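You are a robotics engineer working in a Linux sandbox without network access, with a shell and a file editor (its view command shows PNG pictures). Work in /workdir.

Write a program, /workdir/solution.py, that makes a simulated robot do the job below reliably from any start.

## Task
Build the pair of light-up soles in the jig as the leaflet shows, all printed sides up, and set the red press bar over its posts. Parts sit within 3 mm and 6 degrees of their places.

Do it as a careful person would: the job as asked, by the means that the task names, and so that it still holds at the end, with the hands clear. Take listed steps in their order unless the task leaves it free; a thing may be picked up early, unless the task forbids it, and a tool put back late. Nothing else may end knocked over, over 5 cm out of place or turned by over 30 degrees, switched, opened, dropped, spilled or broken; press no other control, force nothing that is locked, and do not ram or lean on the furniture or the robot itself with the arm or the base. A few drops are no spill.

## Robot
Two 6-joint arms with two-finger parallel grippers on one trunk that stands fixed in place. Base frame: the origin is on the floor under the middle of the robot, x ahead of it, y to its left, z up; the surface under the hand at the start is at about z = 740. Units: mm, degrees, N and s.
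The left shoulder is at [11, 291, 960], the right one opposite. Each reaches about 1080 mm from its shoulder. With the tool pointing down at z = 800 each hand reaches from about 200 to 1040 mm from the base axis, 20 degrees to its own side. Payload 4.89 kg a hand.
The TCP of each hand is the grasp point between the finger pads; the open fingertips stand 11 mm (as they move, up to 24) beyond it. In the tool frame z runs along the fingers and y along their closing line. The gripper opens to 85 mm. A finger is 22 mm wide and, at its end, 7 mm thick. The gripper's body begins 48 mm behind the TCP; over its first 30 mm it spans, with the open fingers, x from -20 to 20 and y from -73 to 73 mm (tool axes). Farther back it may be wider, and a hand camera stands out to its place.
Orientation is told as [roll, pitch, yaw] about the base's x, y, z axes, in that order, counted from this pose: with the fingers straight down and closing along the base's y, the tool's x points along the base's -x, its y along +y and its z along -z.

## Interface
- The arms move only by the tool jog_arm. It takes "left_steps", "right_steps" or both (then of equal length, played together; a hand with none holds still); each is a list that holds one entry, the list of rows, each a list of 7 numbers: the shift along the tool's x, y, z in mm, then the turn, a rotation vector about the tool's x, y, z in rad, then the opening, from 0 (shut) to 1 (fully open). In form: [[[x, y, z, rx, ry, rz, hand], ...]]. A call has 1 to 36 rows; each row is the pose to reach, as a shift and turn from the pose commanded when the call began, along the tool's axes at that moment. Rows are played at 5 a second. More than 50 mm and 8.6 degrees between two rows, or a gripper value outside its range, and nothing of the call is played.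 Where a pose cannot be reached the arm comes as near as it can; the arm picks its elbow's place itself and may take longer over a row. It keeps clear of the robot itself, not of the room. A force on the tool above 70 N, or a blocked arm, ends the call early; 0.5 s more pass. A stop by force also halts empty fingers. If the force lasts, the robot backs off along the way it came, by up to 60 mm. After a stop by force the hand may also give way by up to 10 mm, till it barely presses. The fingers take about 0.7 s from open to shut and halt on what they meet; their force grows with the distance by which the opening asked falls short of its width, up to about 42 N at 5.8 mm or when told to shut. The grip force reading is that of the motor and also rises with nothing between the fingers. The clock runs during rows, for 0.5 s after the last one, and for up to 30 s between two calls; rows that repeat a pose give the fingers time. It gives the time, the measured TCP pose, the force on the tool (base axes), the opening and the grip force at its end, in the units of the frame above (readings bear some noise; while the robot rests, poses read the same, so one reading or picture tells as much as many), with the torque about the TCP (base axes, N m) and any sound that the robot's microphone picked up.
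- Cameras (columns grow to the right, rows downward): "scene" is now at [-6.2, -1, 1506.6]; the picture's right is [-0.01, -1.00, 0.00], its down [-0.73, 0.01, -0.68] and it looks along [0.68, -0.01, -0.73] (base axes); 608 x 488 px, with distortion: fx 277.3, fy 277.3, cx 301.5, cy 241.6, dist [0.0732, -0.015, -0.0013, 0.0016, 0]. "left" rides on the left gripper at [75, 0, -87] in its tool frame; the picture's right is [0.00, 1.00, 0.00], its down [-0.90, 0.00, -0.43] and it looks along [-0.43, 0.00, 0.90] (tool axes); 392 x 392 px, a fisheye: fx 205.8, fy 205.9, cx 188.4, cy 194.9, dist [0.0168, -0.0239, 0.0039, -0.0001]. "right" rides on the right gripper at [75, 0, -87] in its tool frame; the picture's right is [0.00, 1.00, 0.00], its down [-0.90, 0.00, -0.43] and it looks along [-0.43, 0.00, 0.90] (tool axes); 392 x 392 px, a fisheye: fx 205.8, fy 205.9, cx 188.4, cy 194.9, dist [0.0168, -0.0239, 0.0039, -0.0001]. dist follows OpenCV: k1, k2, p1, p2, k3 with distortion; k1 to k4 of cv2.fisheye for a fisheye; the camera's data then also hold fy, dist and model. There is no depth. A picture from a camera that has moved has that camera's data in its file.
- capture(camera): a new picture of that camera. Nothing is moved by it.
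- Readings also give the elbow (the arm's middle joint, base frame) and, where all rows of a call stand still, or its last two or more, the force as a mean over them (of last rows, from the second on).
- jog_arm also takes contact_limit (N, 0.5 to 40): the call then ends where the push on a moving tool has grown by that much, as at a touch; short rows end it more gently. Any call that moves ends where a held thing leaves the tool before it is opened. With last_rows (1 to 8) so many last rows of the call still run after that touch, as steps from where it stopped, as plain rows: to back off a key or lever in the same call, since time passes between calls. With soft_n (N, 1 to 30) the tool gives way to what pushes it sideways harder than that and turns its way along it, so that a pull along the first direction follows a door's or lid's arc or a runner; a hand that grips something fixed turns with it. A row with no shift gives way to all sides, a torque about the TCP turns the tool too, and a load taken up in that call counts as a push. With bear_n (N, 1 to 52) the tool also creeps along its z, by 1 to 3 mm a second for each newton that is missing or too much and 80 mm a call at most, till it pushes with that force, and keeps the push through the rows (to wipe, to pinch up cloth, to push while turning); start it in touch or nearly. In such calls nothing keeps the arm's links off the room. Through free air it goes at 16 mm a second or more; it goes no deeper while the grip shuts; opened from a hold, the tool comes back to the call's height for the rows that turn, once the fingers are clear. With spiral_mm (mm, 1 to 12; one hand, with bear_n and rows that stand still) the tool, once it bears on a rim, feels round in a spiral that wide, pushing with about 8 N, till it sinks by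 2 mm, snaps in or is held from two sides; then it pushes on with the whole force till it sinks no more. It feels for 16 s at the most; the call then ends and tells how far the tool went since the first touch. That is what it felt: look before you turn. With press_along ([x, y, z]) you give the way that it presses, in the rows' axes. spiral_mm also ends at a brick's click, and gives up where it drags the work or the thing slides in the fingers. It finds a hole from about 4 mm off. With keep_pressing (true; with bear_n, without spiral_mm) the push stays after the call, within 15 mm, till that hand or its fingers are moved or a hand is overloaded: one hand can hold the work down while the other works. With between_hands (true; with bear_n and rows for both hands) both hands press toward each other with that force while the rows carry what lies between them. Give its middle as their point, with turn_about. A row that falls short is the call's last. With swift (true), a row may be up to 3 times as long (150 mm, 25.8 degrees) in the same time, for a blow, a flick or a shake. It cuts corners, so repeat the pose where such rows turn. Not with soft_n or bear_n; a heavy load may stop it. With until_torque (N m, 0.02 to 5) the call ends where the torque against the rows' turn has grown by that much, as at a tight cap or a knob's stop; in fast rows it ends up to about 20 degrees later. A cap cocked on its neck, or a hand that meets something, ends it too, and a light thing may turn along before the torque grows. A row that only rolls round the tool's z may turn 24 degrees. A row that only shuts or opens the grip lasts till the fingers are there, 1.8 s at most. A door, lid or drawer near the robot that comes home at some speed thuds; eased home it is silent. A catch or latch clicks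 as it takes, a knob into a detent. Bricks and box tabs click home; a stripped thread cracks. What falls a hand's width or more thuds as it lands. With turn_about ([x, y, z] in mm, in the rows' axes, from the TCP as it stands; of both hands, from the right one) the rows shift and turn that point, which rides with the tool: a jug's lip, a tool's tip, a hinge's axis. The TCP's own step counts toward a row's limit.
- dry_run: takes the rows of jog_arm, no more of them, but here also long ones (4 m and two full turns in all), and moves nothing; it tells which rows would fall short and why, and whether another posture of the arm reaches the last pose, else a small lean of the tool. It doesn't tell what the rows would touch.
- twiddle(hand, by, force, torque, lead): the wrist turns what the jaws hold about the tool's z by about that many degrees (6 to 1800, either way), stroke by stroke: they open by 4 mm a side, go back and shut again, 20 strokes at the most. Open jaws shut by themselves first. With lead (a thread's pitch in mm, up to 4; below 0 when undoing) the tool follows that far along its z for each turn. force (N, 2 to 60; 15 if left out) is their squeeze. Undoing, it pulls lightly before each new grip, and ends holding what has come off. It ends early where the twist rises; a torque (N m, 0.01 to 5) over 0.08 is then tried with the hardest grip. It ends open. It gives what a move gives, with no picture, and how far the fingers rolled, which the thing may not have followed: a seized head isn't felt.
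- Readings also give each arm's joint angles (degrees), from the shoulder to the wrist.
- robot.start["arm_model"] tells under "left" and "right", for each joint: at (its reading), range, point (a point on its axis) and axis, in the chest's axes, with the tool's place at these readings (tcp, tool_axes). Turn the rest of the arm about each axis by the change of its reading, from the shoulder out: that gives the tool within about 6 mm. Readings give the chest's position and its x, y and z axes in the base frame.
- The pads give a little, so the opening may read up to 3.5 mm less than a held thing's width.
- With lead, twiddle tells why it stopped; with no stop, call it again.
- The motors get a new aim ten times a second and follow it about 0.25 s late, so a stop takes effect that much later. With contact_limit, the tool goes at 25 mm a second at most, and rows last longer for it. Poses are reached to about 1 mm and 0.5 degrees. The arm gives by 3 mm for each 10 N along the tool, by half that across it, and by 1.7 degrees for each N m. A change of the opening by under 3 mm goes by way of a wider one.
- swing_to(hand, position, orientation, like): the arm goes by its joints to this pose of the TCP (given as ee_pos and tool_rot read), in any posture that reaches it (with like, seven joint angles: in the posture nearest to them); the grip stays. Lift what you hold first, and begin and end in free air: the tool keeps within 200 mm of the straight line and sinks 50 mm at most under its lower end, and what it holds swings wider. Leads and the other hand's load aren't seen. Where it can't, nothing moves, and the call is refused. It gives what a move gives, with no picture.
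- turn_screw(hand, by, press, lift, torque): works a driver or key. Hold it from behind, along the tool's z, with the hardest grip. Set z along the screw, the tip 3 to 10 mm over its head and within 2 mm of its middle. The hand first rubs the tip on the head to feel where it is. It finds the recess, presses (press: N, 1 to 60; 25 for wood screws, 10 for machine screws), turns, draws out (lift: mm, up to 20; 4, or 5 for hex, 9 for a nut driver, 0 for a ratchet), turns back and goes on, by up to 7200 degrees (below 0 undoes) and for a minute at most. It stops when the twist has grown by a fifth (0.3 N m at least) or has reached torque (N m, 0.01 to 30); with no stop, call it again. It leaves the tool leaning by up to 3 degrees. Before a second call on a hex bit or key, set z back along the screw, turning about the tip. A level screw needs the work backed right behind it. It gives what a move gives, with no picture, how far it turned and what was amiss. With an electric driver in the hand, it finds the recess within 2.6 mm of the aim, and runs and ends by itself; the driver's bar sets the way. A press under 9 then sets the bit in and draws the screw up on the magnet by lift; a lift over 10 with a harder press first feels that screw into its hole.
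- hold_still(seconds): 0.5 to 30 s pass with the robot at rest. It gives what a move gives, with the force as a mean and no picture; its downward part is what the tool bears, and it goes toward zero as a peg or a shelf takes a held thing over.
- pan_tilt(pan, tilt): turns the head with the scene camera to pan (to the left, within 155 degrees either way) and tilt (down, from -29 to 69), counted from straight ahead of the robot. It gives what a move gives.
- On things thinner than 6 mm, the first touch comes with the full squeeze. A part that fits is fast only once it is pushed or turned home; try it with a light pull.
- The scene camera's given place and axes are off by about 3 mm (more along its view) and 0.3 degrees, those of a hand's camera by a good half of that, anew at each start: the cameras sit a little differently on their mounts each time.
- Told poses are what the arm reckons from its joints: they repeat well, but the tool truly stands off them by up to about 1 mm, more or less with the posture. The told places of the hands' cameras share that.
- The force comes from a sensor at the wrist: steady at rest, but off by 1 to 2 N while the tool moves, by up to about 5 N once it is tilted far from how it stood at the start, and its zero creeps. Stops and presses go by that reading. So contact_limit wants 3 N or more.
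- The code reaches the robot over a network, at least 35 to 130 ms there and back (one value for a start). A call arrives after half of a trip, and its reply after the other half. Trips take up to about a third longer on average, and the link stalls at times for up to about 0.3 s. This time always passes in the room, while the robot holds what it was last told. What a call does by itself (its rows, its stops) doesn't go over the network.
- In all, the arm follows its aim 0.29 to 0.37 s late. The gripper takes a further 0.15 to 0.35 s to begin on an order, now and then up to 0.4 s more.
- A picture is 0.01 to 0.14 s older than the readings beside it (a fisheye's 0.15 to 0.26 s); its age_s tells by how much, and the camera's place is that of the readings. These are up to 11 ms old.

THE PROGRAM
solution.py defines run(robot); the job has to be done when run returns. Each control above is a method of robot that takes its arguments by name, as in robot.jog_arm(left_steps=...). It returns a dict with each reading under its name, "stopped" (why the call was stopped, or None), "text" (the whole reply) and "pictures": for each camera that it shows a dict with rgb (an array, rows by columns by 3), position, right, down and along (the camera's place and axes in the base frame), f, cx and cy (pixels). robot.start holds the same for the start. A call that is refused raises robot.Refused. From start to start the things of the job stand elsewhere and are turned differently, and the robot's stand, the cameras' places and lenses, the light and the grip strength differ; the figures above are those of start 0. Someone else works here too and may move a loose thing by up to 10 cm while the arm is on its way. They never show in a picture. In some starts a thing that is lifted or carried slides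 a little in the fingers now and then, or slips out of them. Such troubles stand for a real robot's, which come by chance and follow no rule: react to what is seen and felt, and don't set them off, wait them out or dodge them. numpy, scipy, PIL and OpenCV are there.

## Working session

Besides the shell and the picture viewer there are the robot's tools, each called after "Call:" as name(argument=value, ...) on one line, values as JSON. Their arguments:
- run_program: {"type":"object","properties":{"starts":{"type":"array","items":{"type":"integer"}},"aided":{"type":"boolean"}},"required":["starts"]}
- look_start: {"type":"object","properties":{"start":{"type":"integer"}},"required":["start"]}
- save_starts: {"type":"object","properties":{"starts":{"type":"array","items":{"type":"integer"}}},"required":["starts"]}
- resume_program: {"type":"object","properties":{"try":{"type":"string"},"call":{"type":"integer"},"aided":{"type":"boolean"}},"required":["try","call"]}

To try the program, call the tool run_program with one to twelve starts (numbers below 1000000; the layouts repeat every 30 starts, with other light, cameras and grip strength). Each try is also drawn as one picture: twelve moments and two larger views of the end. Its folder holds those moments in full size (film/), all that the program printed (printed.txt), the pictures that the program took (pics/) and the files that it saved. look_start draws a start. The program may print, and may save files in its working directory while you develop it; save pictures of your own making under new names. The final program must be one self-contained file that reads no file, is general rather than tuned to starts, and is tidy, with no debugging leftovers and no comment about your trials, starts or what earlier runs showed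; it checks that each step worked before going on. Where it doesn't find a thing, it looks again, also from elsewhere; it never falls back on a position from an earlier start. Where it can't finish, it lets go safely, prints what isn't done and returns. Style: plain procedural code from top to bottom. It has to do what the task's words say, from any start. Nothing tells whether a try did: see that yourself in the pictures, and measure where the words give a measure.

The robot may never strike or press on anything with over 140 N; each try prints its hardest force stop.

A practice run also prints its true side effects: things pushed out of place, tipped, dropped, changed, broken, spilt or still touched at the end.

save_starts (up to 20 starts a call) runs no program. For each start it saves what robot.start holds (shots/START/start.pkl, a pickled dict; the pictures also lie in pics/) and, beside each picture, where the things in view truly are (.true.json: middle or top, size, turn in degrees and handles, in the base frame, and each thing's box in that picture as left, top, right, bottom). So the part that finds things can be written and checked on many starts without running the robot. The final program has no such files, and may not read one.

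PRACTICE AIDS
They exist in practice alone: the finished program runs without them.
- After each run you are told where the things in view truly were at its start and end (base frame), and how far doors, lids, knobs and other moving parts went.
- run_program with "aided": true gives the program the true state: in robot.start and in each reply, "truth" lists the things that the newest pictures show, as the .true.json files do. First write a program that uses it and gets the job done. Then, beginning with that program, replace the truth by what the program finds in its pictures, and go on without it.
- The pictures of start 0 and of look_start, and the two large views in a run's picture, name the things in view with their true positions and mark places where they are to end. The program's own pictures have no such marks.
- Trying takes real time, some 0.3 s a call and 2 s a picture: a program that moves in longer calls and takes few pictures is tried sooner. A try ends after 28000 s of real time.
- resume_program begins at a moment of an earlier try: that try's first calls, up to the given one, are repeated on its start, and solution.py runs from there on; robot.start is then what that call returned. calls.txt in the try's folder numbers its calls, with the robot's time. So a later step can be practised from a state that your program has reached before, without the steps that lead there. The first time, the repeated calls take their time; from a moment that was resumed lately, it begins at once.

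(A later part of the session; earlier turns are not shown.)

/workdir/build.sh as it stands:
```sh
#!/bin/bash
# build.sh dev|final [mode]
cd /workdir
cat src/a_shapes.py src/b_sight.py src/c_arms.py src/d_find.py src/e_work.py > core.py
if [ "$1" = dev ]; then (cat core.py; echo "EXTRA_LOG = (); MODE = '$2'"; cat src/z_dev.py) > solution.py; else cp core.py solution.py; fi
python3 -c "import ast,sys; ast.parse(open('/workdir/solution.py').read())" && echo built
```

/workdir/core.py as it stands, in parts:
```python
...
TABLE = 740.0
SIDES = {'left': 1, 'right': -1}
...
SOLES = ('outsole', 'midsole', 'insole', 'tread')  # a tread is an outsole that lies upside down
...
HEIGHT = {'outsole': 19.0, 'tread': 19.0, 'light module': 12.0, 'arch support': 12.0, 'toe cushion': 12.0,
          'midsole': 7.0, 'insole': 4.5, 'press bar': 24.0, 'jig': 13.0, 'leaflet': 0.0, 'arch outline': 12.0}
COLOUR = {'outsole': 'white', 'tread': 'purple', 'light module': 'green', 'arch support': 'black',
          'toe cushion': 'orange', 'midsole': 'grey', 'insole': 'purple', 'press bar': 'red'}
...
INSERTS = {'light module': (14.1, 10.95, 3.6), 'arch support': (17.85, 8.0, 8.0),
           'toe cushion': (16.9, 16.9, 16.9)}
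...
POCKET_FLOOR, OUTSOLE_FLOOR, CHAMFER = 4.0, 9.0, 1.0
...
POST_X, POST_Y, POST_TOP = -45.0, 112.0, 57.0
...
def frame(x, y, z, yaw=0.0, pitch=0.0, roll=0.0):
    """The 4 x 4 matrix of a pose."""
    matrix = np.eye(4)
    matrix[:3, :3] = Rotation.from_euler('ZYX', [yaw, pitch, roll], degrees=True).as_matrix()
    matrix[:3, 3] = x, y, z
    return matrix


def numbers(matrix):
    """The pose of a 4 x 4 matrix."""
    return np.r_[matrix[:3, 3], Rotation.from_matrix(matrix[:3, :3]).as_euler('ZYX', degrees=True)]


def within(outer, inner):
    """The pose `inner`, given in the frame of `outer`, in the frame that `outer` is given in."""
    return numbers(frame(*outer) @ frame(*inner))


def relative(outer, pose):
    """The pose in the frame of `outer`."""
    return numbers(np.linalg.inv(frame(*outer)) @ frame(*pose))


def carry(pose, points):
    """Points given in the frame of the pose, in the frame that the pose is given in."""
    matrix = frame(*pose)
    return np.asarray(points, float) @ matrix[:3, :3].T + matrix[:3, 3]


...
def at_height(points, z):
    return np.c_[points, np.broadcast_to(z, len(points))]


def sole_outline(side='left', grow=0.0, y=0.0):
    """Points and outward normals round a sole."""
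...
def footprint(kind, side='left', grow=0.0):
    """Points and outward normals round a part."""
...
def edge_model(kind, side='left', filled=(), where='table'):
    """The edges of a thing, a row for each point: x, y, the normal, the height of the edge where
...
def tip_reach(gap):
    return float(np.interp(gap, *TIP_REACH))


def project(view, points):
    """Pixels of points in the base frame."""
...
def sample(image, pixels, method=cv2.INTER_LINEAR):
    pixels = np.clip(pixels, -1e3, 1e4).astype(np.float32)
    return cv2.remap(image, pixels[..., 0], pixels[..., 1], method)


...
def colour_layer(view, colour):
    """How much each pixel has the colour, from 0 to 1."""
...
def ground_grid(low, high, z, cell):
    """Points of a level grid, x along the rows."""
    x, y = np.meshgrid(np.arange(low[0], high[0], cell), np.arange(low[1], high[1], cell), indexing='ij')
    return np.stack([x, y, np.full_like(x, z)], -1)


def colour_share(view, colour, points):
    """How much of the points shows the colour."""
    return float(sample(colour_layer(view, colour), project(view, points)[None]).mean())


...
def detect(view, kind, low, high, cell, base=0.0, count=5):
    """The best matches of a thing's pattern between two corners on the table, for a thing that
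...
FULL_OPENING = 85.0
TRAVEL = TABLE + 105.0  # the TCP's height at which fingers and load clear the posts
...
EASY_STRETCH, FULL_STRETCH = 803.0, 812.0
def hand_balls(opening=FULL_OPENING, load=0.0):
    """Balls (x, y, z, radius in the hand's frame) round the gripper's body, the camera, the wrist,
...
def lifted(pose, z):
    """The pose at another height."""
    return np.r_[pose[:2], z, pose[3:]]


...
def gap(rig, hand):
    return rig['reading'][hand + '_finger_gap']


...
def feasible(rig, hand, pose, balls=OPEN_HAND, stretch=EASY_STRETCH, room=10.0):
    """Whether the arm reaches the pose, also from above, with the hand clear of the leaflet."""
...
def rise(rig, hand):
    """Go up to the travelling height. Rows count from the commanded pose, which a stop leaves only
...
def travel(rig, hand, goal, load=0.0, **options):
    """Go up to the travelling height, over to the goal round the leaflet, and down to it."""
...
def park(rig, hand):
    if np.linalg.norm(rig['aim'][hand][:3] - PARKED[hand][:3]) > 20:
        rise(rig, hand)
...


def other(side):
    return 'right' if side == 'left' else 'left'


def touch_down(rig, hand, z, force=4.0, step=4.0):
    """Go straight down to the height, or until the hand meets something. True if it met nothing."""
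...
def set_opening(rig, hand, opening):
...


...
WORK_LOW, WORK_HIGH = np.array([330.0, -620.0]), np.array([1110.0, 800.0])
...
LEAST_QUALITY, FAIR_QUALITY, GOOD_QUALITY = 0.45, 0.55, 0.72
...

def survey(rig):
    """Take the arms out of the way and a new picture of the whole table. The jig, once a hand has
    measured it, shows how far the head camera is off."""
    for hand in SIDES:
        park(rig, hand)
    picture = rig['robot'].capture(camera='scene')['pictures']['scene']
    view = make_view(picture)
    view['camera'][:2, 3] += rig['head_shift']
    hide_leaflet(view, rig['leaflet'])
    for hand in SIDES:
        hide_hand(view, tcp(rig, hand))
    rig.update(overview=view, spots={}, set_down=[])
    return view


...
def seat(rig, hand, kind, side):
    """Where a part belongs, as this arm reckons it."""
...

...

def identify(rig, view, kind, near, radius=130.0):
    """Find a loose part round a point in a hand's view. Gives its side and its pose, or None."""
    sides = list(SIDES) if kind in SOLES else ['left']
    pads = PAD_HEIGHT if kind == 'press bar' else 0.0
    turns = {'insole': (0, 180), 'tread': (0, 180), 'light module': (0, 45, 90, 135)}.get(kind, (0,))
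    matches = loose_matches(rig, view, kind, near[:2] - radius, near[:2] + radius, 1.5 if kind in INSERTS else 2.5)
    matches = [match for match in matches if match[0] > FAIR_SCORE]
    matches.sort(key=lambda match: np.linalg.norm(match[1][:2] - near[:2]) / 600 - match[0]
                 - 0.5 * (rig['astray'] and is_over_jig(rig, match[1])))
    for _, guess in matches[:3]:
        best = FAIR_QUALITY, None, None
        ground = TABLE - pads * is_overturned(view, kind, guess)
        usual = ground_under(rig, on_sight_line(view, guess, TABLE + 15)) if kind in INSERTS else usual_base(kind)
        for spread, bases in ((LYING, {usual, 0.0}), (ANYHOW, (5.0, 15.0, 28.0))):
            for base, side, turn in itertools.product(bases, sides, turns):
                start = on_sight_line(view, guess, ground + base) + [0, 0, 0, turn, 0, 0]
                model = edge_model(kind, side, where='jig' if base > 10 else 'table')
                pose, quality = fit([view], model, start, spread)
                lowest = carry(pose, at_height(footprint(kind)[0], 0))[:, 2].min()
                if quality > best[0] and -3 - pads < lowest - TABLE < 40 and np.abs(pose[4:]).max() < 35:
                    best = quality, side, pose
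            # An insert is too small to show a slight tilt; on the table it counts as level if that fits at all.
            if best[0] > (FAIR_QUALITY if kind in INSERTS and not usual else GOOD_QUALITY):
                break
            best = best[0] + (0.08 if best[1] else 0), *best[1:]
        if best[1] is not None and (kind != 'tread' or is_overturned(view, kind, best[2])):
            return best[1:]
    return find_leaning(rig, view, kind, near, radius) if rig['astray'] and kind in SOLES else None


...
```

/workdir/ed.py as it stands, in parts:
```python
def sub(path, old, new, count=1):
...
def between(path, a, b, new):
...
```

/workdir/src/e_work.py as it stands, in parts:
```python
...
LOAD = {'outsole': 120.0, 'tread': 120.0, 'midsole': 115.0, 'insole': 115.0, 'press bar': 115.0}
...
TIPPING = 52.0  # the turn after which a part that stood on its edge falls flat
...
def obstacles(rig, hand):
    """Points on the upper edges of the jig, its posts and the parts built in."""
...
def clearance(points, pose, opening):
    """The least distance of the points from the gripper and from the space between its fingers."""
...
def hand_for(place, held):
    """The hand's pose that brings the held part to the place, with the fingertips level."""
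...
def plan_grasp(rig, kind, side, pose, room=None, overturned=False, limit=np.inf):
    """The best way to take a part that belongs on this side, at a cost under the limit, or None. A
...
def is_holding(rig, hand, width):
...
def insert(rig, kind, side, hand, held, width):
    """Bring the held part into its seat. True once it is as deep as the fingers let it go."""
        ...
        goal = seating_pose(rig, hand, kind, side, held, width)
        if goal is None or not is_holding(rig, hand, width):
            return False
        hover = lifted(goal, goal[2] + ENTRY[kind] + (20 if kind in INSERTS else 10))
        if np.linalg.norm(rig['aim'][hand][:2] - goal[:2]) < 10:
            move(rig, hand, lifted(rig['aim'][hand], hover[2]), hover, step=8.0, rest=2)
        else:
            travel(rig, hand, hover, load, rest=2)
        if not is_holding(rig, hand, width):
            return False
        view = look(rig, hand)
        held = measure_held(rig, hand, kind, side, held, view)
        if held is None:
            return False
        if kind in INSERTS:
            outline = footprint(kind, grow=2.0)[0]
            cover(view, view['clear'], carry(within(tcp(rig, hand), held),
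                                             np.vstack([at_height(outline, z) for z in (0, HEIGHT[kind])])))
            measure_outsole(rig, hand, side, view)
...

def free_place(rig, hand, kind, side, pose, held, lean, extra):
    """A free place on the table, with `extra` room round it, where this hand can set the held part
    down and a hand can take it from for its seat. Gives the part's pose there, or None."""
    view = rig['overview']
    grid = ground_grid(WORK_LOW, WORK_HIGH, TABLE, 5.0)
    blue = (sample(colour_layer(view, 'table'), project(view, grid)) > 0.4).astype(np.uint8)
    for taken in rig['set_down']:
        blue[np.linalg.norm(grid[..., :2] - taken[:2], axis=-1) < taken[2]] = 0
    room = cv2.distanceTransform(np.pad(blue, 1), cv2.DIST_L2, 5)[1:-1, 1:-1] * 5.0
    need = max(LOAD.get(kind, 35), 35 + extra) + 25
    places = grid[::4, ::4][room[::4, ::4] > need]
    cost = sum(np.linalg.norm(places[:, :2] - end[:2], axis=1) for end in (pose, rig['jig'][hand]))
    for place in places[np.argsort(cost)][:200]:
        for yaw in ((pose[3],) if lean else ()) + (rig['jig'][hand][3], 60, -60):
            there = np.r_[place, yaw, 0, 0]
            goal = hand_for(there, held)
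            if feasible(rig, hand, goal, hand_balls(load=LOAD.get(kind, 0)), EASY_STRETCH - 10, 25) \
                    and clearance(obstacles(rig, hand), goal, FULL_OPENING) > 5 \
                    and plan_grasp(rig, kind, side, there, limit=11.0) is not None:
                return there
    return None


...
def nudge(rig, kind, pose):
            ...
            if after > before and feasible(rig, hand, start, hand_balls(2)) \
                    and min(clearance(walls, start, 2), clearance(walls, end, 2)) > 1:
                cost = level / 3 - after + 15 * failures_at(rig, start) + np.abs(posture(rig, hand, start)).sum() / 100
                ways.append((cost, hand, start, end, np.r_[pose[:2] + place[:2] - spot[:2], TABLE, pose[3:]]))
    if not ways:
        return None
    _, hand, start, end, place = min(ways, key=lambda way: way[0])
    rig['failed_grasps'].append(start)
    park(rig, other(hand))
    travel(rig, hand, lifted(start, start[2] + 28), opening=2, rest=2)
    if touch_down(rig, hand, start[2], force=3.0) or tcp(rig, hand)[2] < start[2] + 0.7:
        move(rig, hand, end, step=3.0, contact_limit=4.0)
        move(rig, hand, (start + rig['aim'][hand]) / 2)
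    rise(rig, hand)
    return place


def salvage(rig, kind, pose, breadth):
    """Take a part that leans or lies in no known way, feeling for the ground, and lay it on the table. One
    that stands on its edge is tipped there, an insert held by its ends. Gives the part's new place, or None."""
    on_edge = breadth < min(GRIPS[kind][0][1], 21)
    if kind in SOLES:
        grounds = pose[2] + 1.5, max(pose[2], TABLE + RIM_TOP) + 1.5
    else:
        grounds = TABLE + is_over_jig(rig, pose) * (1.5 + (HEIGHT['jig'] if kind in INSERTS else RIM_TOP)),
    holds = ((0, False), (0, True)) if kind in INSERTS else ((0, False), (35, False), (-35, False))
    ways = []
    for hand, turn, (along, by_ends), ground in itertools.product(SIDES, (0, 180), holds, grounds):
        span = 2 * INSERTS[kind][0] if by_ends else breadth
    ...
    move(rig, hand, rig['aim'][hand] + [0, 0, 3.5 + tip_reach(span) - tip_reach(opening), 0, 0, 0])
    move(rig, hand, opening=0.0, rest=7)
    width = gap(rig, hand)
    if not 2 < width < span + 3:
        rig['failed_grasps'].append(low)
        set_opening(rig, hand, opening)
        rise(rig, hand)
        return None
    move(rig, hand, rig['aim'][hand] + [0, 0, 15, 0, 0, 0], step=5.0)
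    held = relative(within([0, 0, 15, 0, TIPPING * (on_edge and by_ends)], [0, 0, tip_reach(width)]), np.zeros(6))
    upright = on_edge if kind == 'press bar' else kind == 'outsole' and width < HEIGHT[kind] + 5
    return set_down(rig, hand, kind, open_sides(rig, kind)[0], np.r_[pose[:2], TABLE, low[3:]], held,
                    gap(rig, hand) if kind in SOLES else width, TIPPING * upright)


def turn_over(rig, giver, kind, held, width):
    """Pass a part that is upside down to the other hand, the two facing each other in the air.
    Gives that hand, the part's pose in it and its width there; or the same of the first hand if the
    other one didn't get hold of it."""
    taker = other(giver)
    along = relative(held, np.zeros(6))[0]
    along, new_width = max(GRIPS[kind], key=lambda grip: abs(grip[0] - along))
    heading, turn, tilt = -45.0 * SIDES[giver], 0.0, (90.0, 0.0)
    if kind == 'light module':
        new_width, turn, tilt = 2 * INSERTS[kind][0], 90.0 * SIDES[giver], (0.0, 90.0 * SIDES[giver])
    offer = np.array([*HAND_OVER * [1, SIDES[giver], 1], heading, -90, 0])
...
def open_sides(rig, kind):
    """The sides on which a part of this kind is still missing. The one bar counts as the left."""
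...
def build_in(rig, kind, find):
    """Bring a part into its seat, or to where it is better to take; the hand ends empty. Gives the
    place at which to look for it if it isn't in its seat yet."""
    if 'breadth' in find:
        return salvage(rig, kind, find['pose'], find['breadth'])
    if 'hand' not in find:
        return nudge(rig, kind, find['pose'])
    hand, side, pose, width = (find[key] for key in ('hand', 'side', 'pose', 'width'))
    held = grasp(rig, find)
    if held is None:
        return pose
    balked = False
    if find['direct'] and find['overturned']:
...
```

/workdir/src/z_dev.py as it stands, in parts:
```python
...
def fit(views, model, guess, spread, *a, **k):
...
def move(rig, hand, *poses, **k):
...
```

```bash
cd /workdir && cat t_lean5.py; echo ------; cat t_lean4.py; echo -----; cat ed.py; cat ev2.sh; cat lg.sh; diff -r src_bak024 src | head -150
```

```text
import pickle, numpy as np
np.set_printoptions(precision=0, suppress=True, linewidth=200)
R = pickle.load(open('lean.pkl', 'rb'))
A = [o for r in R for o in r[5] if np.abs(o['pose'][4:]).max() > 12 and o['q'] > 0.45]
def show(o): print(o['d'], o['n'], o['kind'][:4], 'rk', o['rank'], o['turn'], *(f"{k}={o[k]:.2f}" for k in ('score', 'q', 'sight', 'col')), f"low={o['low']:.0f} err={o['err']:.0f}", o['pose'][3:], o['post'])
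T = [o for o in A if o['err'] < 8]; F = [o for o in A if o['err'] >= 8]
print(len(T), len(F))
seen = set()
for o in sorted(T, key=lambda o: -o['q']):
    if (o['d'], o['n']) not in seen: seen.add((o['d'], o['n'])); show(o)
print('FALSE with pitch<25')
seen = set()
for o in sorted(F, key=lambda o: -o['q']):
    if abs(o['pose'][4]) < 25 and o['col'] > 0.3 and (o['d'], o['n']) not in seen: seen.add((o['d'], o['n'])); show(o)
print('---- filter')
ok = lambda o: o['q'] > 0.58 and (np.abs(o['post']) < (85, 48, 6)).all() and abs(o['pose'][4]) < 25 and o['col'] > 0.45 and o['rank'] < 4
for o in F:
    if ok(o): show(o)
print('true kept', len({(o['d'], o['n']) for o in T if ok(o)}), 'without turn 180', len({(o['d'], o['n']) for o in T if ok(o) and o['turn'] == 0}))
print('---- views with a leaning part, missed')
for d, n, kind, eye, tl, out in R:
    if tl and not any(ok(o) and o['err'] < 8 for o in out): print(d, n, kind, eye, [(t[1], t[2], t[3]) for t in tl])
------
import pickle, glob, re, sys, ast, numpy as np, cv2
from core import *
from multiprocessing import Pool
cv2.setNumThreads(1)
def cases():
    for d in sorted(glob.glob('runs/027_*')):
        rig = pickle.load(open(sorted(glob.glob(d + '/rig*.pkl'))[0], 'rb'))[0]
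        L = open(d + '/log.txt').read().split('\n'); n = None
        for i, l in enumerate(L):
            m = re.match(r'\s+fit \[(\d+)\]', l)
            if m: n = int(m.group(1))
            m = re.search(r'find_leaning \[(\w+)\] -> (.*)', l)
            if m and L[i - 1].lstrip().startswith('fit') and 'truth' in L[i + 2]:
                yield d, rig, n, m.group(1), ast.literal_eval(L[i + 2].split('truth')[1].strip())
def work(c):
    d, rig, n, kind, truth = c
    p, a, k = pickle.load(open(f'{d}/view{n}.pkl', 'rb')); view = hide_leaflet(make_view(p, *a, **k), rig['leaflet'])
    out = []
    for y in (-POST_Y, POST_Y):
        top, matches = within(rig['jig']['left'], [POST_X, y, POST_TOP]), []
        if np.linalg.norm(top[:2] - view['camera'][:2, 3]) > 170: continue
        for yaw in range(0, 360, 30):
            slope = frame(*top[:3], yaw, 0, 47) @ frame(0, 0, -TABLE)
            tilted = dict(view, camera=np.linalg.inv(slope) @ view['camera'])
            score, guess = detect(tilted, kind, (-75, -50), (75, 0), 4.0, count=1)[0]
            matches.append((score, numbers(slope @ frame(*guess))))
        for (rank, (score, guess)), side, turn in itertools.product(enumerate(sorted(matches, key=lambda m: -m[0])[:6]), SIDES, (0, 180)):
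            model = edge_model(kind, side)
            pose, q = fit([view], model, within(guess, [0, 0, 0, turn]), np.full(6, 10.0), reaches=(12, 8, 6, 4, 2.5, 1.5, 1.5))
            if q < 0.35: continue
            pts = carry(pose, at_height(footprint(kind, side)[0], HEIGHT[kind]))
            sight = sample(view['clear'], project(view, pts)[None], cv2.INTER_NEAREST).mean()
            col = colour_share(view, COLOUR[kind], carry(pose, at_height(sole_outline(side, -5.0)[0], HEIGHT[kind] if kind != 'outsole' else 9)))
            low = carry(pose, at_height(footprint(kind, side)[0], 0))[:, 2].min() - TABLE
            mid = carry(pose, [0, 0, HEIGHT[kind] / 2])
            err = min([np.linalg.norm(mid - t[1]) for t in truth] or [999])
            out.append(dict(d=d[-3:], n=n, kind=kind, rank=rank, turn=turn, score=score, q=q, sight=sight, col=col, low=low, pose=pose, err=err, post=relative(pose, top)[:3]))
    tl = [t for t in truth if 25 < t[3] < 155 and min(np.linalg.norm(np.array(t[1][:2]) - within(rig['jig']['left'], [POST_X, y, 0])[:2]) for y in (-POST_Y, POST_Y)) < 90]
    return d[-3:], n, kind, view['camera'][:3, 3], tl, out
if __name__ == '__main__':
    C = list(cases()); print(len(C))
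    with Pool(8) as P: R = P.map(work, C, 1)
    pickle.dump(R, open('lean.pkl', 'wb'))
-----
def sub(path, old, new, count=1):
    s = open(path).read()
    assert s.count(old) >= 1, (path, old)
    open(path, 'w').write(s.replace(old, new) if count == 0 else s.replace(old, new, count))
def between(path, a, b, new):
    s = open(path).read()
    i = s.index(a); j = s.index(b, i) if b else len(s)
    open(path, 'w').write(s[:i] + new + s[j:])
A, B, Cc, D, E, Z = ['src/' + n for n in ('a_shapes.py', 'b_sight.py', 'c_arms.py', 'd_find.py', 'e_work.py', 'z_dev.py')]
#!/bin/bash
# ev2.sh RUN_START : recovery story
awk '/DROP at/ {print "  " $0; next} /find_leaning .*None|  inspect|survey|  fit|  salvage|  set_down|  nudge/ {next} /identify .*None/ {n++; next}
/identify/ {if (n) print "   (" n " x not found)"; n=0; print substr($0,1,110); getline; if ($0 ~ /truth/ && ($0 ~ /, [1-9][0-9]+\)/)) print substr($0,1,170); next}
/> salvage|> nudge|> set_down|> turn_over|is_seated|grasp .*None|insert .*False/ {if (n) print "   (" n " x not found)"; n=0; print substr($0,1,130)}' /workdir/runs/$1/log.txt
#!/bin/bash
# lg.sh RUN_START from to [f]
d=$(ls -d /workdir/runs/$1); f=$d/log.txt; [ -f $f ] || f=$d/printed.txt
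awk -v a=$2 -v b=$3 '{ if (match($0, /^\[[0-9]+s c[0-9]+\]/)) { t=substr($0,2)+0 } if (t>=a && t<=b) print }' $f | grep -v '^\.\.\.' | grep -v "build_in  ->" | { if [ -z "$4" ]; then grep -v '^        fit'; else cat; fi; } | sed 's/ T \[[^]]*\]//; s/stopped in row [0-9]* ([a-z]* hand)//' | cut -c1-${W:-200}
diff -r src_bak024/d_find.py src/d_find.py
165a166,167
>         for guise, (x, y), sign in itertools.product(guises * (kind in SOLES), ((20, 100), (POST_X, 150)), (1, -1)):
>             yield guise, within(rig['jig']['left'], [x, sign * y, 0])
181a184,205
> def find_leaning(rig, view, kind, near, radius):
>     """Find a sole that leans against a post near a point, by its pattern on slopes that fall away from
>     the post's top. Gives its side and its pose, or None."""
>     best = LEAST_QUALITY + 0.05, None
>     for y in (-POST_Y, POST_Y):
>         top, matches = within(rig['jig']['left'], [POST_X, y, POST_TOP]), []
>         if np.linalg.norm(top[:2] - near[:2]) > radius:
>             continue
>         for yaw in range(0, 360, 30):
>             slope = frame(*top[:3], yaw, 0, 47) @ frame(0, 0, -TABLE)
>             tilted = dict(view, camera=np.linalg.inv(slope) @ view['camera'])
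>             score, guess = detect(tilted, kind, (-75, -50), (75, 0), 4.0, count=1)[0]
>             matches.append((score, numbers(slope @ frame(*guess))))
>         for (_, guess), side, turn in itertools.product(
>                 sorted(matches, key=lambda match: -match[0])[:4], SIDES, (0, 180)):
>             pose, quality = fit([view], edge_model(kind, side), within(guess, [0, 0, 0, turn]),
>                                 np.full(6, 10.0), reaches=(12, 8, 6, 4, 2.5, 1.5, 1.5))
>             if quality > best[0] and np.abs(pose[4:]).max() > 12 and 0 < pose[2] - TABLE < POST_TOP:
>                 best = quality, (side, pose)
>     return best[1]
> 
> 
209c233
<     return None
---
>     return find_leaning(rig, view, kind, near, radius) if rig['astray'] and kind in SOLES else None
diff -r src_bak024/e_work.py src/e_work.py
389c389
<     set_opening(rig, hand, width + 7)
---
>     set_opening(rig, hand, width + (7 if roll else 16))
391c391
<     move(rig, hand, np.r_[carry(here, [0, 0, 35 if roll else 15]), here[3:]], step=4.0)
---
>     move(rig, hand, np.r_[carry(here, [0, 0, 60 if roll else 15]), here[3:]], step=4.0)
434,435c434,435
<     """Take a part that lies in no known way, feeling for the ground, and lay it on the table. One that
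<     stands on its edge is tipped there, an insert held by its ends. Gives the part's new place, or None."""
---
>     """Take a part that leans or lies in no known way, feeling for the ground, and lay it on the table. One
>     that stands on its edge is tipped there, an insert held by its ends. Gives the part's new place, or None."""
437c437,441
<     ground = TABLE + is_over_jig(rig, pose) * (1.5 + (HEIGHT['jig'] if kind in INSERTS else RIM_TOP))
---
>     if kind in SOLES:
>         grounds = pose[2] + 1.5, max(pose[2], TABLE + RIM_TOP) + 1.5
>     else:
>         grounds = TABLE + is_over_jig(rig, pose) * (1.5 + (HEIGHT['jig'] if kind in INSERTS else RIM_TOP)),
>     holds = ((0, False), (0, True)) if kind in INSERTS else ((0, False), (35, False), (-35, False))
439,440c443
<     for hand, turn, (along, by_ends) in itertools.product(
<             SIDES, (0, 180), ((0, False), (0, True)) if kind in INSERTS else ((0, False), (35, False), (-35, False))):
---
>     for hand, turn, (along, by_ends), ground in itertools.product(SIDES, (0, 180), holds, grounds):
445c448
<             cost = np.abs(posture(rig, hand, low)).sum() + 10 * abs(along) + 500 * (by_ends != on_edge)
---
>             cost = np.abs(posture(rig, hand, low)).sum() + 10 * abs(along) + 500 * (by_ends != on_edge) + 40 * ground
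451,452c454,455
<     travel(rig, hand, lifted(low, TRAVEL), opening=opening)
<     move(rig, hand, lifted(low, low[2] + 45), step=15.0)
---
>     travel(rig, hand, lifted(low, TRAVEL + 15 * (kind in SOLES)), opening=opening)
>     move(rig, hand, lifted(low, low[2] + (65 if kind in SOLES else 45)), step=15.0)
457c460
<     if not 3 < width < span + 3:
---
>     if not 2 < width < span + 3:
464,465c467,469
<     return set_down(rig, hand, kind, open_sides(rig, kind)[0], np.r_[pose[:2], TABLE, low[3:]], held, width,
<                     TIPPING * (on_edge and kind == 'press bar'))
---
>     upright = on_edge if kind == 'press bar' else kind == 'outsole' and width < HEIGHT[kind] + 5
>     return set_down(rig, hand, kind, open_sides(rig, kind)[0], np.r_[pose[:2], TABLE, low[3:]], held,
>                     gap(rig, hand) if kind in SOLES else width, TIPPING * upright)
529a534,541
> def from_above(kind, pose):
>     """The place of a sole that leans, at the height of its lower edge, and its breadth from above."""
>     sine, cosine = abs(np.sin(np.radians(pose[5]))), np.cos(np.radians(pose[5]))
>     (_, waist), (_, ball), _ = GRIPS[kind]
>     place = np.r_[carry(pose, [0, 0, HEIGHT[kind] / 2])[:2], max(TABLE, pose[2] - sine * waist / 2), pose[3], 0, 0]
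>     return dict(pose=place, breadth=ball * cosine + HEIGHT[kind] * sine)
> 
> 
532c544
<     that lies in no known way or defies the grasps, it gives just the place and the breadth; of a
---
>     that leans, lies in no known way or defies the grasps, it gives just the place and the breadth; of a
552a565,566
>         if kind in SOLES and abs(pose[5]) > 20:
>             return from_above(kind, pose)
diff -r src_bak024/z_dev.py src/z_dev.py
55c55
< for _n in ('identify', 'find_blotch', 'grasp', 'measure_held', 'press_home', 'is_seated', 'find_fixtures', 'survey') + EXTRA_LOG: 
---
> for _n in ('identify', 'find_leaning', 'find_blotch', 'grasp', 'measure_held', 'press_home', 'is_seated', 'find_fixtures', 'survey') + EXTRA_LOG: 
67a68,75
>                     if 'post' in MODE:
>                         _r = _D['rig']; _h = _D['drop'][0]; M = frame(*_r['aim'][_h]) @ TOOL
>                         P = np.array([(M @ [*row[:3], 1])[:3] for row in rows]); J = _r['jig'][_h]
>                         d = np.abs(np.abs(P[:, 1] - J[1]) - POST_Y - _rng.uniform(-20, 25)); cut = int(d.argmin())
>                         if d.min() > 25 or abs(P[cut, 0] - J[0] - POST_X) > 130: cut = len(rows)
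>                         else:
>                             for j in range(cut + 1, min(cut + 4, len(rows))): rows[j][:6] = rows[cut][:6] if _rng.random() < 2 else rows[j][:6]
>                             del rows[cut + 4:]; _D['cut'] = numbers(M @ frame(*rows[-1][:3]) @ np.block([[Rotation.from_rotvec(rows[-1][3:6]).as_matrix(), np.zeros((3, 1))], [0, 0, 0, 1]]) @ TOOL); cut += 1
70a79
>             if _D.pop('cut', None) is not None: r = dict(r, stopped='dev drop')
92c101,103
<         if _dropped.count(kind) < 1 and ((kind in INSERTS) != ('big' in MODE) or 'all' in MODE): _D['drop'] = hand, width; _dropped.append(kind)
---
>         if 'post' in MODE:
>             if (kind, side) not in _dropped: _D['drop'] = hand, width; _dropped.append((kind, side))
>         elif _dropped.count(kind) < 1 and ((kind in INSERTS) != ('big' in MODE) or 'all' in MODE): _D['drop'] = hand, width; _dropped.append(kind)
96a108
>         if 'post' in MODE and kind not in SOLES: return True
105a118,120
>         if MODE.startswith('resumefresh'):
>             rig['aim'] = {}; rig['aim'] = {h: tcp(rig, h) for h in SIDES}; rig['adrift'] = set(SIDES); rig['opening'] = {h: 85.0 for h in SIDES}
>             rough = rig['jig']['left']
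```

```bash
cd /workdir && for s in 130 131 132 133 134 135 136 137; do echo "== $s"; awk '/> salvage/ {p=1} p {print substr($0,1,170)} /  salvage / {p=0}' runs/027_start$s/log.txt | grep -v '^        fit' | sed 's/ T \[[^]]*\]//; s/ F \[[^]]*\]//; s/stopped in row [0-9]* ([a-z]* hand)//' | head -40; done 2>&1 | head -150
```

```text
== 130
== 131
[303s c161] > salvage [ outsole (607.68 15.64 743.4 -6.15 0 0) 50.05] {}
      move left touch ok (572.9 19.4 785 -6.5 0 0.1) want (572.88 19.38 785.04 -6.15 0 0) gap 63.2  
      move left  ok (572.7 19.5 790.9 -6.3 0.1 0.1) want  gap 18.1  
[318s c167] > set_down [ left outsole left (607.68 15.64 740 -6.15 0 0) (0 0 -38.75 0 0 0) 18.10 52.00] {}
      move left touch STOP (608.1 15.4 807.5 -6 -0.2 -51.8) want (607.68 15.64 750 -6.15 0 -52) gap 18.1  
      move left  ok (607.5 14.7 810.9 -6.1 -0.2 -51.9) want  gap 24.4  
[331s c174]   set_down  -> (607.68 15.64 740 -6.15 0 0) 
[331s c174]   salvage  -> (607.68 15.64 740 -6.15 0 0) 
[682s c377] > salvage [ insole (663.78 203.72 745.48 -1.7 0 0) 58.17] {}
[682s c377] > nudge [ insole (663.78 203.72 745.48 -1.7 0 0)] {}
[682s c377]   nudge  -> None 
[682s c377]   salvage  -> None 
== 132
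[85s c47] > salvage [ outsole (691.53 157.03 754.49 -45.54 0 0) 62.79] {}
      move left touch ok (667.1 181.7 768.9 -45.4 -0.3 0) want (667.01 182.01 768.87 -45.54 0 0) gap 76.0  
      left the tool [666.8, 181.7, 776.9] [429.6, -560.0, 1019.8] 18.9 85.2
      move left  STOP (666.9 181.9 776.9 -45.4 -0.3 -0.1) want  gap 18.9  
[102s c54] > set_down [ left outsole left (691.53 157.03 740 -45.54 0 0) (0 0 -38.73 0 0 0) 18.30 52.00] {}
      move left touch STOP (490.5 -40.2 767.2 -0.1 -0.1 -52.2) want (490 -40 750 0.02 0 -52) gap 18.3  
      move left  ok (490.5 -40.2 769.8 -0.1 -0.1 -52.2) want  gap 25.7  
[122s c63]   set_down  -> (490 -40 740 0.02 0 0) 
[122s c63]   salvage  -> (490 -40 740 0.02 0 0) 
== 133
[83s c47] > salvage [ outsole (540.46 241.23 754.82 -40.71 0 0) 69.35] {}
      move left touch ok (513.5 263.9 766.9 -40.7 0.2 -0.1) want (513.92 264.06 766.85 -40.71 0 0) gap 82.4  
      move left  ok (513.5 263.8 775.3 -40.8 0 -0.2) want  gap 46.8  
      left the tool [513.7, 263.8, 788.8] [429.7, -559.9, 1020.1] 16.8 85.2
      move left  STOP (513.8 263.8 788.8 -40.7 0 -0.1) want (513.92 264.06 789.72 -40.71 0 0) gap 16.8  
[101s c54] > set_down [ left outsole left (540.46 241.23 740 -40.71 0 0) (0 0 -36.03 0 0 0) 16.80 0.00] {}
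      move left touch STOP (540.8 241.2 791.3 -40.7 0.1 -0.1) want (540.46 241.23 750 -40.71 0 0) gap 16.8  
      move left  ok (540.7 241.2 791.3 -40.7 0.1 -0.1) want  gap 33.2  
[110s c60]   set_down  -> (540.46 241.23 740 -40.71 0 0) 
[110s c60]   salvage  -> (540.46 241.23 740 -40.71 0 0) 
[231s c138] > salvage [ midsole (604.96 238.09 763.76 -1.23 0 0) 54.40] {}
      move left touch ok (605.1 238.4 784.2 -1.1 0.2 0) want (604.96 238.09 783.91 -1.23 0 0) gap 67.2  
      left the tool [604.4, 237.9, 790.3] [429.7, -559.9, 1020.1] 6.8 85.2
      move left  STOP (604.5 237.8 790.5 -1.1 -0.2 -0.1) want  gap 6.8  
[247s c145] > set_down [ left midsole left (604.96 238.09 740 -1.23 0 0) (0 0 -38.83 0 0 0) 6.80 0.00] {}
      move left touch STOP (605.4 238.1 795.2 -1.1 -0.1 0) want (604.96 238.09 750 -1.23 0 0) gap 6.8  
      move left  ok (605.3 238.1 795.2 -1.1 -0.1 0) want  gap 22.4  
[255s c151]   set_down  -> (604.96 238.09 740 -1.23 0 0) 
[255s c151]   salvage  -> (604.96 238.09 740 -1.23 0 0) 
[302s c178] > salvage [ midsole (604.91 66.02 762.6 0.1 0 0) 56.85] {}
      move left touch ok (605.1 66.2 783.7 -0 0.1 -0.2) want (604.91 66.02 783.27 0.1 0 0) gap 70.4  
      move left  ok (606.4 69.2 797.9 0.2 -0.6 1.3) want  gap 31.2  
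[317s c184] > set_down [ left midsole left (604.91 66.02 740 0.1 0 0) (0 0 -38.02 0 0 0) 6.80 0.00] {}
      move left touch STOP (605 65.7 810.1 0.2 0.2 -0.1) want (604.91 66.02 750 0.1 0 0) gap 6.8  
      move left  ok (605 65.7 810.1 0.2 0.2 -0.1) want  gap 22.8  
[323s c188]   set_down  -> (604.91 66.02 740 0.1 0 0) 
[323s c188]   salvage  -> (604.91 66.02 740 0.1 0 0) 
[350s c202] > salvage [ midsole (597.76 252.7 758.37 12.27 0 0) 33.75] {}
      move left touch ok (597.4 252.3 789 12.5 -0.1 0.1) want (597.76 252.7 788.54 12.27 0 0) gap 47.2  
      move left  ok (598.1 252.8 793.4 12.5 -0.1 0.1) want  gap 6.8  
[366s c208] > set_down [ left midsole left (597.76 252.7 740 12.27 0 0) (0 0 -38.83 0 0 0) 6.80 0.00] {}
      move left touch STOP (596.8 252.2 793.3 12.5 -0.1 0.1) want (597.76 252.7 750 12.27 0 0) gap 6.8  
      move left  ok (598.1 252.5 793.3 12.5 -0.1 0.1) want  gap 22.8  
[373s c212]   set_down  -> (597.76 252.7 740 12.27 0 0) 
[373s c212]   salvage  -> (597.76 252.7 740 12.27 0 0) 
[406s c228] > salvage [ midsole (629.8 277.37 752.68 30.9 0 0) 34.65] {}
      move left touch STOP (630 277.2 774 30.9 -0.1 -0.1) want (629.8 277.37 774.05 30.9 0 0) gap 48.0  
      move left  ok (629.4 277.8 779.5 30.3 0 0.1) want  gap 7.6  
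[422s c234] > set_down [ left midsole left (629.8 277.37 740 30.9 0 0) (0 0 -38.85 0 0 0) 7.20 0.00] {}
      move left touch STOP (629.3 277.1 779.3 30.9 0.2 -0.1) want (629.8 277.37 750 30.9 0 0) gap 6.8  
== 134
[367s c180] > salvage [ midsole (659.87 11.26 764.12 3.62 0 0) 52.98] {}
      move left touch ok (659.7 11 784.4 3.5 -0.2 0) want (659.87 11.26 784.28 3.62 0 0) gap 66.4  
      move left  ok (660.5 15.8 795.4 4.2 -0.7 1) want  gap 7.3  
[383s c186] > set_down [ left midsole left (659.87 11.26 740 3.62 0 0) (0 0 -38.84 0 0 0) 7.30 0.00] {}
      move left touch STOP (810.1 599.9 775.6 0.1 0.2 0) want (810 600 750 0.04 0 0) gap 7.3  
      move left  ok (810.1 599.8 775.6 0.1 0.2 0) want  gap 23.1  
[394s c190]   set_down  -> (810 600 740 0.04 0 0) 
[394s c190]   salvage  -> (810 600 740 0.04 0 0) 
[497s c252] > salvage [ midsole (676.37 4.87 756.98 30.52 0 0) 52.86] {}
      move right touch ok (676.2 4.5 784.5 30.3 0.1 0.1) want (676.37 4.87 784.31 30.52 0 0) gap 66.4  
      move right  ok (676.4 4.7 790.9 30.3 0.1 0.1) want  gap 0.0  
      move right  ok (676.4 4.6 791 30.3 0.1 0.1) want  gap 65.6  
[514s c259]   salvage  -> None 
[567s c279] > salvage [ midsole (634 183 748.35 -51.95 0 0) 60.09] {}
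      move left touch ok (633.8 182.9 782.6 -51.9 0.1 0.2) want (634 183 782.35 -51.95 0 0) gap 73.3  
      move left  ok (633.5 182.6 790.9 -51.9 0 0.2) want  gap 0.0  
      move left  ok (633.7 182.7 791 -51.9 0 0.3) want  gap 73.3  
[585s c286]   salvage  -> None 
[622s c301] > salvage [ midsole (575.86 9.03 768.42 -34.15 0 0) 56.47] {}
      move left touch ok (576 9.3 784.7 -34.1 0.2 -0.1) want (575.86 9.03 784.79 -34.15 0 0) gap 70.0  
      move left  ok (575.9 9.6 791.6 -34.1 0.2 -0.1) want  gap 0.0  
      move left  ok (575.9 9.6 791.6 -34.1 0.2 -0.1) want  gap 70.0  
[646s c309]   salvage  -> None 
[705s c331] > salvage [ midsole (668.79 200.11 768.18 -48.73 0 0) 61.35] {}
      move left touch ok (668.9 199.7 783.6 -48.7 0.1 -0.1) want (668.79 200.11 783.08 -48.73 0 0) gap 75.2  
      move left  ok (668.7 199.7 790.1 -48.7 0.1 -0.1) want  gap 0.0  
      move left  ok (668.5 199.8 790.1 -48.7 0 -0.1) want  gap 74.8  
[722s c338]   salvage  -> None 
[756s c351] > salvage [ midsole (579.54 2.66 754.66 -28.17 0 0) 60.02] {}
      move right touch ok (579.9 3 782.5 151.8 0 -0.1) want (579.54 2.66 782.38 151.83 0 0) gap 73.3  
      move right  ok (579.6 3.1 789.5 151.8 0.1 -0.2) want  gap 0.0  
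      move right  ok (579.3 3.2 789.9 151.8 0 0) want  gap 73.7  
[776s c358]   salvage  -> None 
[822s c376] > salvage [ midsole (655.27 202.96 767.4 16.23 0 0) 44.44] {}
      move left touch ok (655 203 786.7 16.1 0.1 -0.2) want (655.27 202.96 786.81 16.23 0 0) gap 57.2  
      move left  ok (654.8 202.7 793 16.1 0.1 -0.2) want  gap 0.0  
      move left  ok (654.9 202.7 793.1 16.1 0.1 -0.2) want  gap 58.1  
[839s c383]   salvage  -> None 
[904s c408] > salvage [ midsole (649.07 -3.07 769.79 151.22 0 0) 49.59] {}
      move left touch ok (648.6 -3.3 788.2 -28.8 -0.2 0.1) want (649.07 -3.07 787.95 -28.78 0 0) gap 62.7  
== 135
[96s c49] > salvage [ outsole (673.32 -66.13 749.28 50.63 0 0) 44.90] {}
      move right touch STOP (673 -65.6 778.2 50.6 -0.1 0.2) want (673.32 -66.13 768.6 50.63 0 0) gap 58.3  
      move right  ok (672.9 -65.7 784.3 50.6 -0.1 0.1) want  gap 0.0  
      move right  ok (672.9 -65.7 784.3 50.6 -0.1 0.1) want  gap 58.3  
[123s c58]   salvage  -> None 
[168s c84] > salvage [ outsole (671.66 -60.83 751.83 48.68 0 0) 45.26] {}
      move right touch STOP (672 -60.8 778.6 -131.3 -0.1 0) want (671.66 -60.83 771.07 -131.32 0 0) gap 58.3  
      move right  ok (671.9 -60.8 784.6 -131.3 -0.1 0.1) want  gap 0.0  
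      move right  ok (671.9 -60.8 784.6 -131.3 -0.1 0.1) want  gap 58.9  
[195s c94]   salvage  -> None 
[204s c98] > salvage [ outsole (705.6 242 743.33 5.03 0 0) 58.93] {}
      move left touch ok (671 239 782.2 4.8 0.1 -0.2) want (670.74 238.93 782.72 5.03 0 0) gap 72.4  
      move left  ok (671.3 239.2 791.1 5 0.1 -0.1) want  gap 18.0  
[219s c104] > set_down [ left outsole left (705.6 242 740 5.03 0 0) (0 0 -38.75 0 0 0) 18.00 52.00] {}
      move left touch STOP (929.8 540.4 766.9 -0 -0.2 51.8) want (930 540 750 0.06 0 52) gap 17.6  
      move left  ok (930 540.5 770.2 -0 -0.2 51.9) want  gap 25.2  
[238s c111]   set_down  -> (930 540 740 0.06 0 0) 
[238s c111]   salvage  -> (930 540 740 0.06 0 0) 
[352s c180] > salvage [ midsole (751.55 187.16 764.5 -0.07 0 0) 54.88] {}
      move left touch ok (751.7 187.2 784 -0.1 0 0) want (751.55 187.16 783.78 -0.07 0 0) gap 68.4  
      move left  ok (751.7 187 791.1 -0.2 0 0.1) want  gap 6.8  
[369s c186] > set_down [ left midsole left (751.55 187.16 740 -0.07 0 0) (0 0 -38.83 0 0 0) 6.80 0.00] {}
      move left touch STOP (530.1 160.1 769.7 -0.2 0 0.1) want (530 160 750 0.06 0 0) gap 6.8  
      move left  ok (530.1 160.1 769.7 -0.2 0 0.1) want  gap 22.3  
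[379s c190]   set_down  -> (530 160 740 0.06 0 0) 
[379s c190]   salvage  -> (530 160 740 0.06 0 0) 
[492s c255] > salvage [ midsole (660.95 166.31 769.19 -141.96 0 0) 59.05] {}
      move left touch STOP (660.9 166.1 787 38 0 -0.3) want (660.95 166.31 784.89 38.04 0 0) gap 72.4  
      move left  ok (660.8 166.2 793.6 38 0 -0.3) want  gap 0.0  
      move left  ok (660.8 166.2 793.6 38 0 -0.3) want  gap 72.4  
[511s c263]   salvage  -> None 
[531s c271] > salvage [ midsole (683.04 166.87 746.09 84.96 0 0) 42.25] {}
      move left touch ok (682.7 167.2 786.8 -94.9 -0.1 0.2) want (683.04 166.87 786.85 -95.04 0 0) gap 55.3  
      move left  ok (682.7 167.3 792.7 -94.8 -0.1 0.2) want  gap 0.0  
      move left  ok (682.7 167.3 792.7 -94.8 -0.1 0.2) want  gap 54.7  
[550s c278]   salvage  -> None 
[559s c282] > salvage [ midsole (683.77 194.83 740 162.1 0 0) 60.36] {}
      move left touch STOP (683.4 194.9 783.9 -18 0.1 -0.2) want (683.77 194.83 782.26 -17.9 0 0) gap 74.0  
      move left  ok (683.4 194.8 791.5 -18 0.1 -0.2) want  gap 0.0  
      move left  ok (683.3 194.9 791 -18 0.1 -0.2) want  gap 73.6  
== 136
[563s c318] > salvage [ insole (604.17 69.52 743.34 -8.93 0 0) 35.75] {}
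      move left touch ok (569.9 74.7 787.8 -8.9 0 -0.1) want (569.59 74.95 788.15 -8.93 0 0) gap 49.3  
```

```bash
cd /workdir && cp -r src src_bak027 && cat > /tmp/e1.py <<'EOF'
import sys; sys.path.insert(0, '/workdir')
from ed import *
between(D, "    best = LEAST_QUALITY + 0.05, None\n", "\n\ndef identify", '''    best = FAIR_QUALITY + 0.03, None
    for y in (-POST_Y, POST_Y):
        top, matches = within(rig['jig']['left'], [POST_X, y, POST_TOP]), []
        if np.linalg.norm(top[:2] - near[:2]) > radius:
            continue
        for yaw in range(0, 360, 30):
            slope = frame(*top[:3], yaw, 0, 47) @ frame(0, 0, -TABLE)
            tilted = dict(view, camera=np.linalg.inv(slope) @ view['camera'])
            score, guess = detect(tilted, kind, (-75, -50), (75, 0), 4.0, count=1)[0]
            matches.append((score, numbers(slope @ frame(*guess))))
        for (_, guess), side, turn in itertools.product(
                sorted(matches, key=lambda match: -match[0])[:4], SIDES, (0, 180)):
            pose, quality = fit([view], edge_model(kind, side), within(guess, [0, 0, 0, turn]),
                                np.full(6, 10.0), reaches=(12, 8, 6, 4, 2.5, 1.5, 1.5))
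            face = at_height(sole_outline(side, -5.0)[0], OUTSOLE_FLOOR if kind == 'outsole' else HEIGHT[kind])
            on_post = (np.abs(relative(pose, top)[:3]) < (85, 48, 6)).all()
            if quality > best[0] and on_post and abs(pose[4]) < 25 and np.abs(pose[4:]).max() > 12 \\
                    and colour_share(view, COLOUR[kind], carry(pose, face)) > 0.45:
                best = quality, (side, pose)
    return best[1]
''')
between(E, "def free_place(", "    if not is_holding(rig, hand, width):\n        return None\n    touch_down(rig, hand, TABLE + 10", '''def free_place(rig, hand, kind, side, pose, held, lean, roll):
    """A free place on the table, a roomy one if there is any, where this hand can set the held part down
    with that roll and a hand can take it from for its seat. Gives the part's pose there, or None."""
    view = rig['overview']
    grid = ground_grid(WORK_LOW, WORK_HIGH, TABLE, 5.0)
    blue = (sample(colour_layer(view, 'table'), project(view, grid)) > 0.4).astype(np.uint8)
    for taken in rig['set_down']:
        blue[np.linalg.norm(grid[..., :2] - taken[:2], axis=-1) < taken[2]] = 0
    room = cv2.distanceTransform(np.pad(blue, 1), cv2.DIST_L2, 5)[1:-1, 1:-1] * 5.0
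    spine = np.outer(np.linspace(-1, 1, 5), [max(0.0, footprint(kind)[0].max() - 20), 0, 0])
    yaws = ((pose[3],) if lean else ()) + (rig['jig'][hand][3], 60, -60)
    balls, least = hand_balls(load=LOAD.get(kind, 0)), 105.0 if roll else 60.0
    for need in (LOAD[kind] + 25, least + 10) if kind in LOAD else (least,):
        places = grid[::4, ::4][room[::4, ::4] > need]
        cost = sum(np.linalg.norm(places[:, :2] - end[:2], axis=1) for end in (pose, rig['jig'][hand]))
        for place, yaw in itertools.product(places[np.argsort(cost)][:200], yaws):
            there = np.r_[place, yaw, 0, 0]
            goal = hand_for(there, held)
            if sample(room, (carry(there, spine)[None, :, :2] - WORK_LOW)[..., ::-1] / 5.0).min() >= 60 \\
                    and all(feasible(rig, hand, goal + [0, 0, 0, 0, 0, angle], balls, EASY_STRETCH - 10, 25)
                            for angle in {0.0, roll}) \\
                    and clearance(obstacles(rig, hand), goal, FULL_OPENING) > 5 \\
                    and plan_grasp(rig, kind, side, there, limit=11.0) is not None:
                return there
    return None


def set_down(rig, hand, kind, side, pose, held, width, roll=0.0):
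    """Put the held part down on a free place of the table, from where it is taken anew. With the hand
    rolled, a part that stood on its edge falls flat there. Gives the place, or None if the part
    slipped out on the way."""
    place = free_place(rig, hand, kind, side, pose, held, abs(rig['aim'][hand][4]) > 5, roll)
    if place is None:
        place = pose
    goal = hand_for(place, held)
    travel(rig, hand, lifted(goal, goal[2] + (45 if roll else 30)), LOAD.get(kind, 0))
    if roll and is_holding(rig, hand, width):
        move(rig, hand, rig['aim'][hand] + [0, 0, 0, 0, 0, roll])
''')
sub(E, '''def salvage(rig, kind, pose, breadth):
    """Take a part that leans or lies in no known way, feeling for the ground, and lay it on the table. One
    that stands on its edge is tipped there, an insert held by its ends. Gives the part's new place, or None."""
''', '''def salvage(rig, kind, pose, breadth, slant):
    """Take a part that leans by `slant` or lies in no known way, feeling for the ground, and lay it on the
    table. One that is on its edge is tipped there, an insert held by its ends. Gives its new place, or None."""
''')
sub(E, '''    park(rig, other(hand))
    travel(rig, hand, lifted(low, TRAVEL + 15 * (kind in SOLES)), opening=opening)''', '''    survey(rig)
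    travel(rig, hand, lifted(low, TRAVEL + 15 * (kind in SOLES)), opening=opening)''')
between(E, "    move(rig, hand, rig['aim'][hand] + [0, 0, 15, 0, 0, 0], step=5.0)\n    held = relative(within([0, 0, 15", "\n\ndef turn_over", '''    move(rig, hand, rig['aim'][hand] + [0, 0, 15, 0, 0, 0], step=5.0)
    if kind in SOLES:  # a sole that leant mostly swings onto its edge in the fingers
        rise(rig, hand)
        width = gap(rig, hand)
        on_edge = width < HEIGHT[kind] + 5
        if width < 2:
            set_opening(rig, hand, opening)
            return None
    along, _, _, turn, _, _ = relative(low, pose)
    held = relative(within([-along, 0, 15, 0, TIPPING * (on_edge and by_ends)], [0, 0, tip_reach(width)]), np.zeros(6))
    roll = np.copysign(TIPPING, slant * (abs(turn) - 90)) if on_edge and kind not in INSERTS else 0.0
    return set_down(rig, hand, kind, open_sides(rig, kind)[0], np.r_[pose[:2], TABLE, low[3:]], held, width, roll)
''')
sub(E, "return dict(pose=place, breadth=ball * cosine + HEIGHT[kind] * sine)", "return dict(pose=place, breadth=ball * cosine + HEIGHT[kind] * sine, slant=pose[5])")
sub(E, '"""The place of a sole that leans, at the height of its lower edge, and its breadth from above."""', '"""The place of a sole that leans, at the height of its lower edge, its breadth from above and its slant."""')
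sub(E, "return salvage(rig, kind, find['pose'], find['breadth'])", "return salvage(rig, kind, find['pose'], find['breadth'], find.get('slant', 0.0))")
EOF
python3 /tmp/e1.py && ./build.sh dev drop_post && awk 'length > 120 {print FILENAME": "FNR}' src/[a-e]_*.py; sed -n '/^def salvage/,/^def turn_over/p' src/e_work.py
```

```text
built
def salvage(rig, kind, pose, breadth, slant):
    """Take a part that leans by `slant` or lies in no known way, feeling for the ground, and lay it on the
    table. One that is on its edge is tipped there, an insert held by its ends. Gives its new place, or None."""
    on_edge = breadth < min(GRIPS[kind][0][1], 21)
    if kind in SOLES:
        grounds = pose[2] + 1.5, max(pose[2], TABLE + RIM_TOP) + 1.5
    else:
        grounds = TABLE + is_over_jig(rig, pose) * (1.5 + (HEIGHT['jig'] if kind in INSERTS else RIM_TOP)),
    holds = ((0, False), (0, True)) if kind in INSERTS else ((0, False), (35, False), (-35, False))
    ways = []
    for hand, turn, (along, by_ends), ground in itertools.product(SIDES, (0, 180), holds, grounds):
        span = 2 * INSERTS[kind][0] if by_ends else breadth
        opening = min(span + 13, FULL_OPENING)
        low = unwound(rig, hand, within(lifted(pose, ground), [along, 0, tip_reach(opening), turn + 90 * by_ends]))
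        if feasible(rig, hand, low, hand_balls(opening)) and clearance(obstacles(rig, hand), low, opening) > 1:
            cost = np.abs(posture(rig, hand, low)).sum() + 10 * abs(along) + 500 * (by_ends != on_edge) + 40 * ground
            ways.append((cost + 200 * failures_at(rig, low), hand, low, by_ends, span, opening))
    if not ways or tries_at(rig, pose) == MOST_TRIES - 1:
        return nudge(rig, kind, pose)
    _, hand, low, by_ends, span, opening = min(ways, key=lambda way: way[0])
    survey(rig)
    travel(rig, hand, lifted(low, TRAVEL + 15 * (kind in SOLES)), opening=opening)
    move(rig, hand, lifted(low, low[2] + (65 if kind in SOLES else 45)), step=15.0)
    touch_down(rig, hand, low[2] - 1, force=3.0)
    move(rig, hand, rig['aim'][hand] + [0, 0, 3.5 + tip_reach(span) - tip_reach(opening), 0, 0, 0])
    move(rig, hand, opening=0.0, rest=7)
    width = gap(rig, hand)
    if not 2 < width < span + 3:
        rig['failed_grasps'].append(low)
        set_opening(rig, hand, opening)
        rise(rig, hand)
        return None
    move(rig, hand, rig['aim'][hand] + [0, 0, 15, 0, 0, 0], step=5.0)
    if kind in SOLES:  # a sole that leant mostly swings onto its edge in the fingers
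        rise(rig, hand)
        width = gap(rig, hand)
        on_edge = width < HEIGHT[kind] + 5
        if width < 2:
            set_opening(rig, hand, opening)
            return None
    along, _, _, turn, _, _ = relative(low, pose)
    held = relative(within([-along, 0, 15, 0, TIPPING * (on_edge and by_ends)], [0, 0, tip_reach(width)]), np.zeros(6))
    roll = np.copysign(TIPPING, slant * (abs(turn) - 90)) if on_edge and kind not in INSERTS else 0.0
    return set_down(rig, hand, kind, open_sides(rig, kind)[0], np.r_[pose[:2], TABLE, low[3:]], held, width, roll)


def turn_over(rig, giver, kind, held, width):
```

```bash
cd /workdir && cat > /tmp/e2.py <<'EOF'
import sys; sys.path.insert(0, '/workdir')
from ed import *
sub(E, '''    if kind in SOLES:  # a sole that leant mostly swings onto its edge in the fingers
        rise(rig, hand)
''', '''    if kind in SOLES:  # a sole that leant mostly swings onto its edge in the fingers, and hangs low
        move(rig, hand, lifted(rig['aim'][hand], TRAVEL + 30), step=15.0, rest=2)
''')
EOF
python3 /tmp/e2.py && ./build.sh dev drop_post
```

```text
built
```

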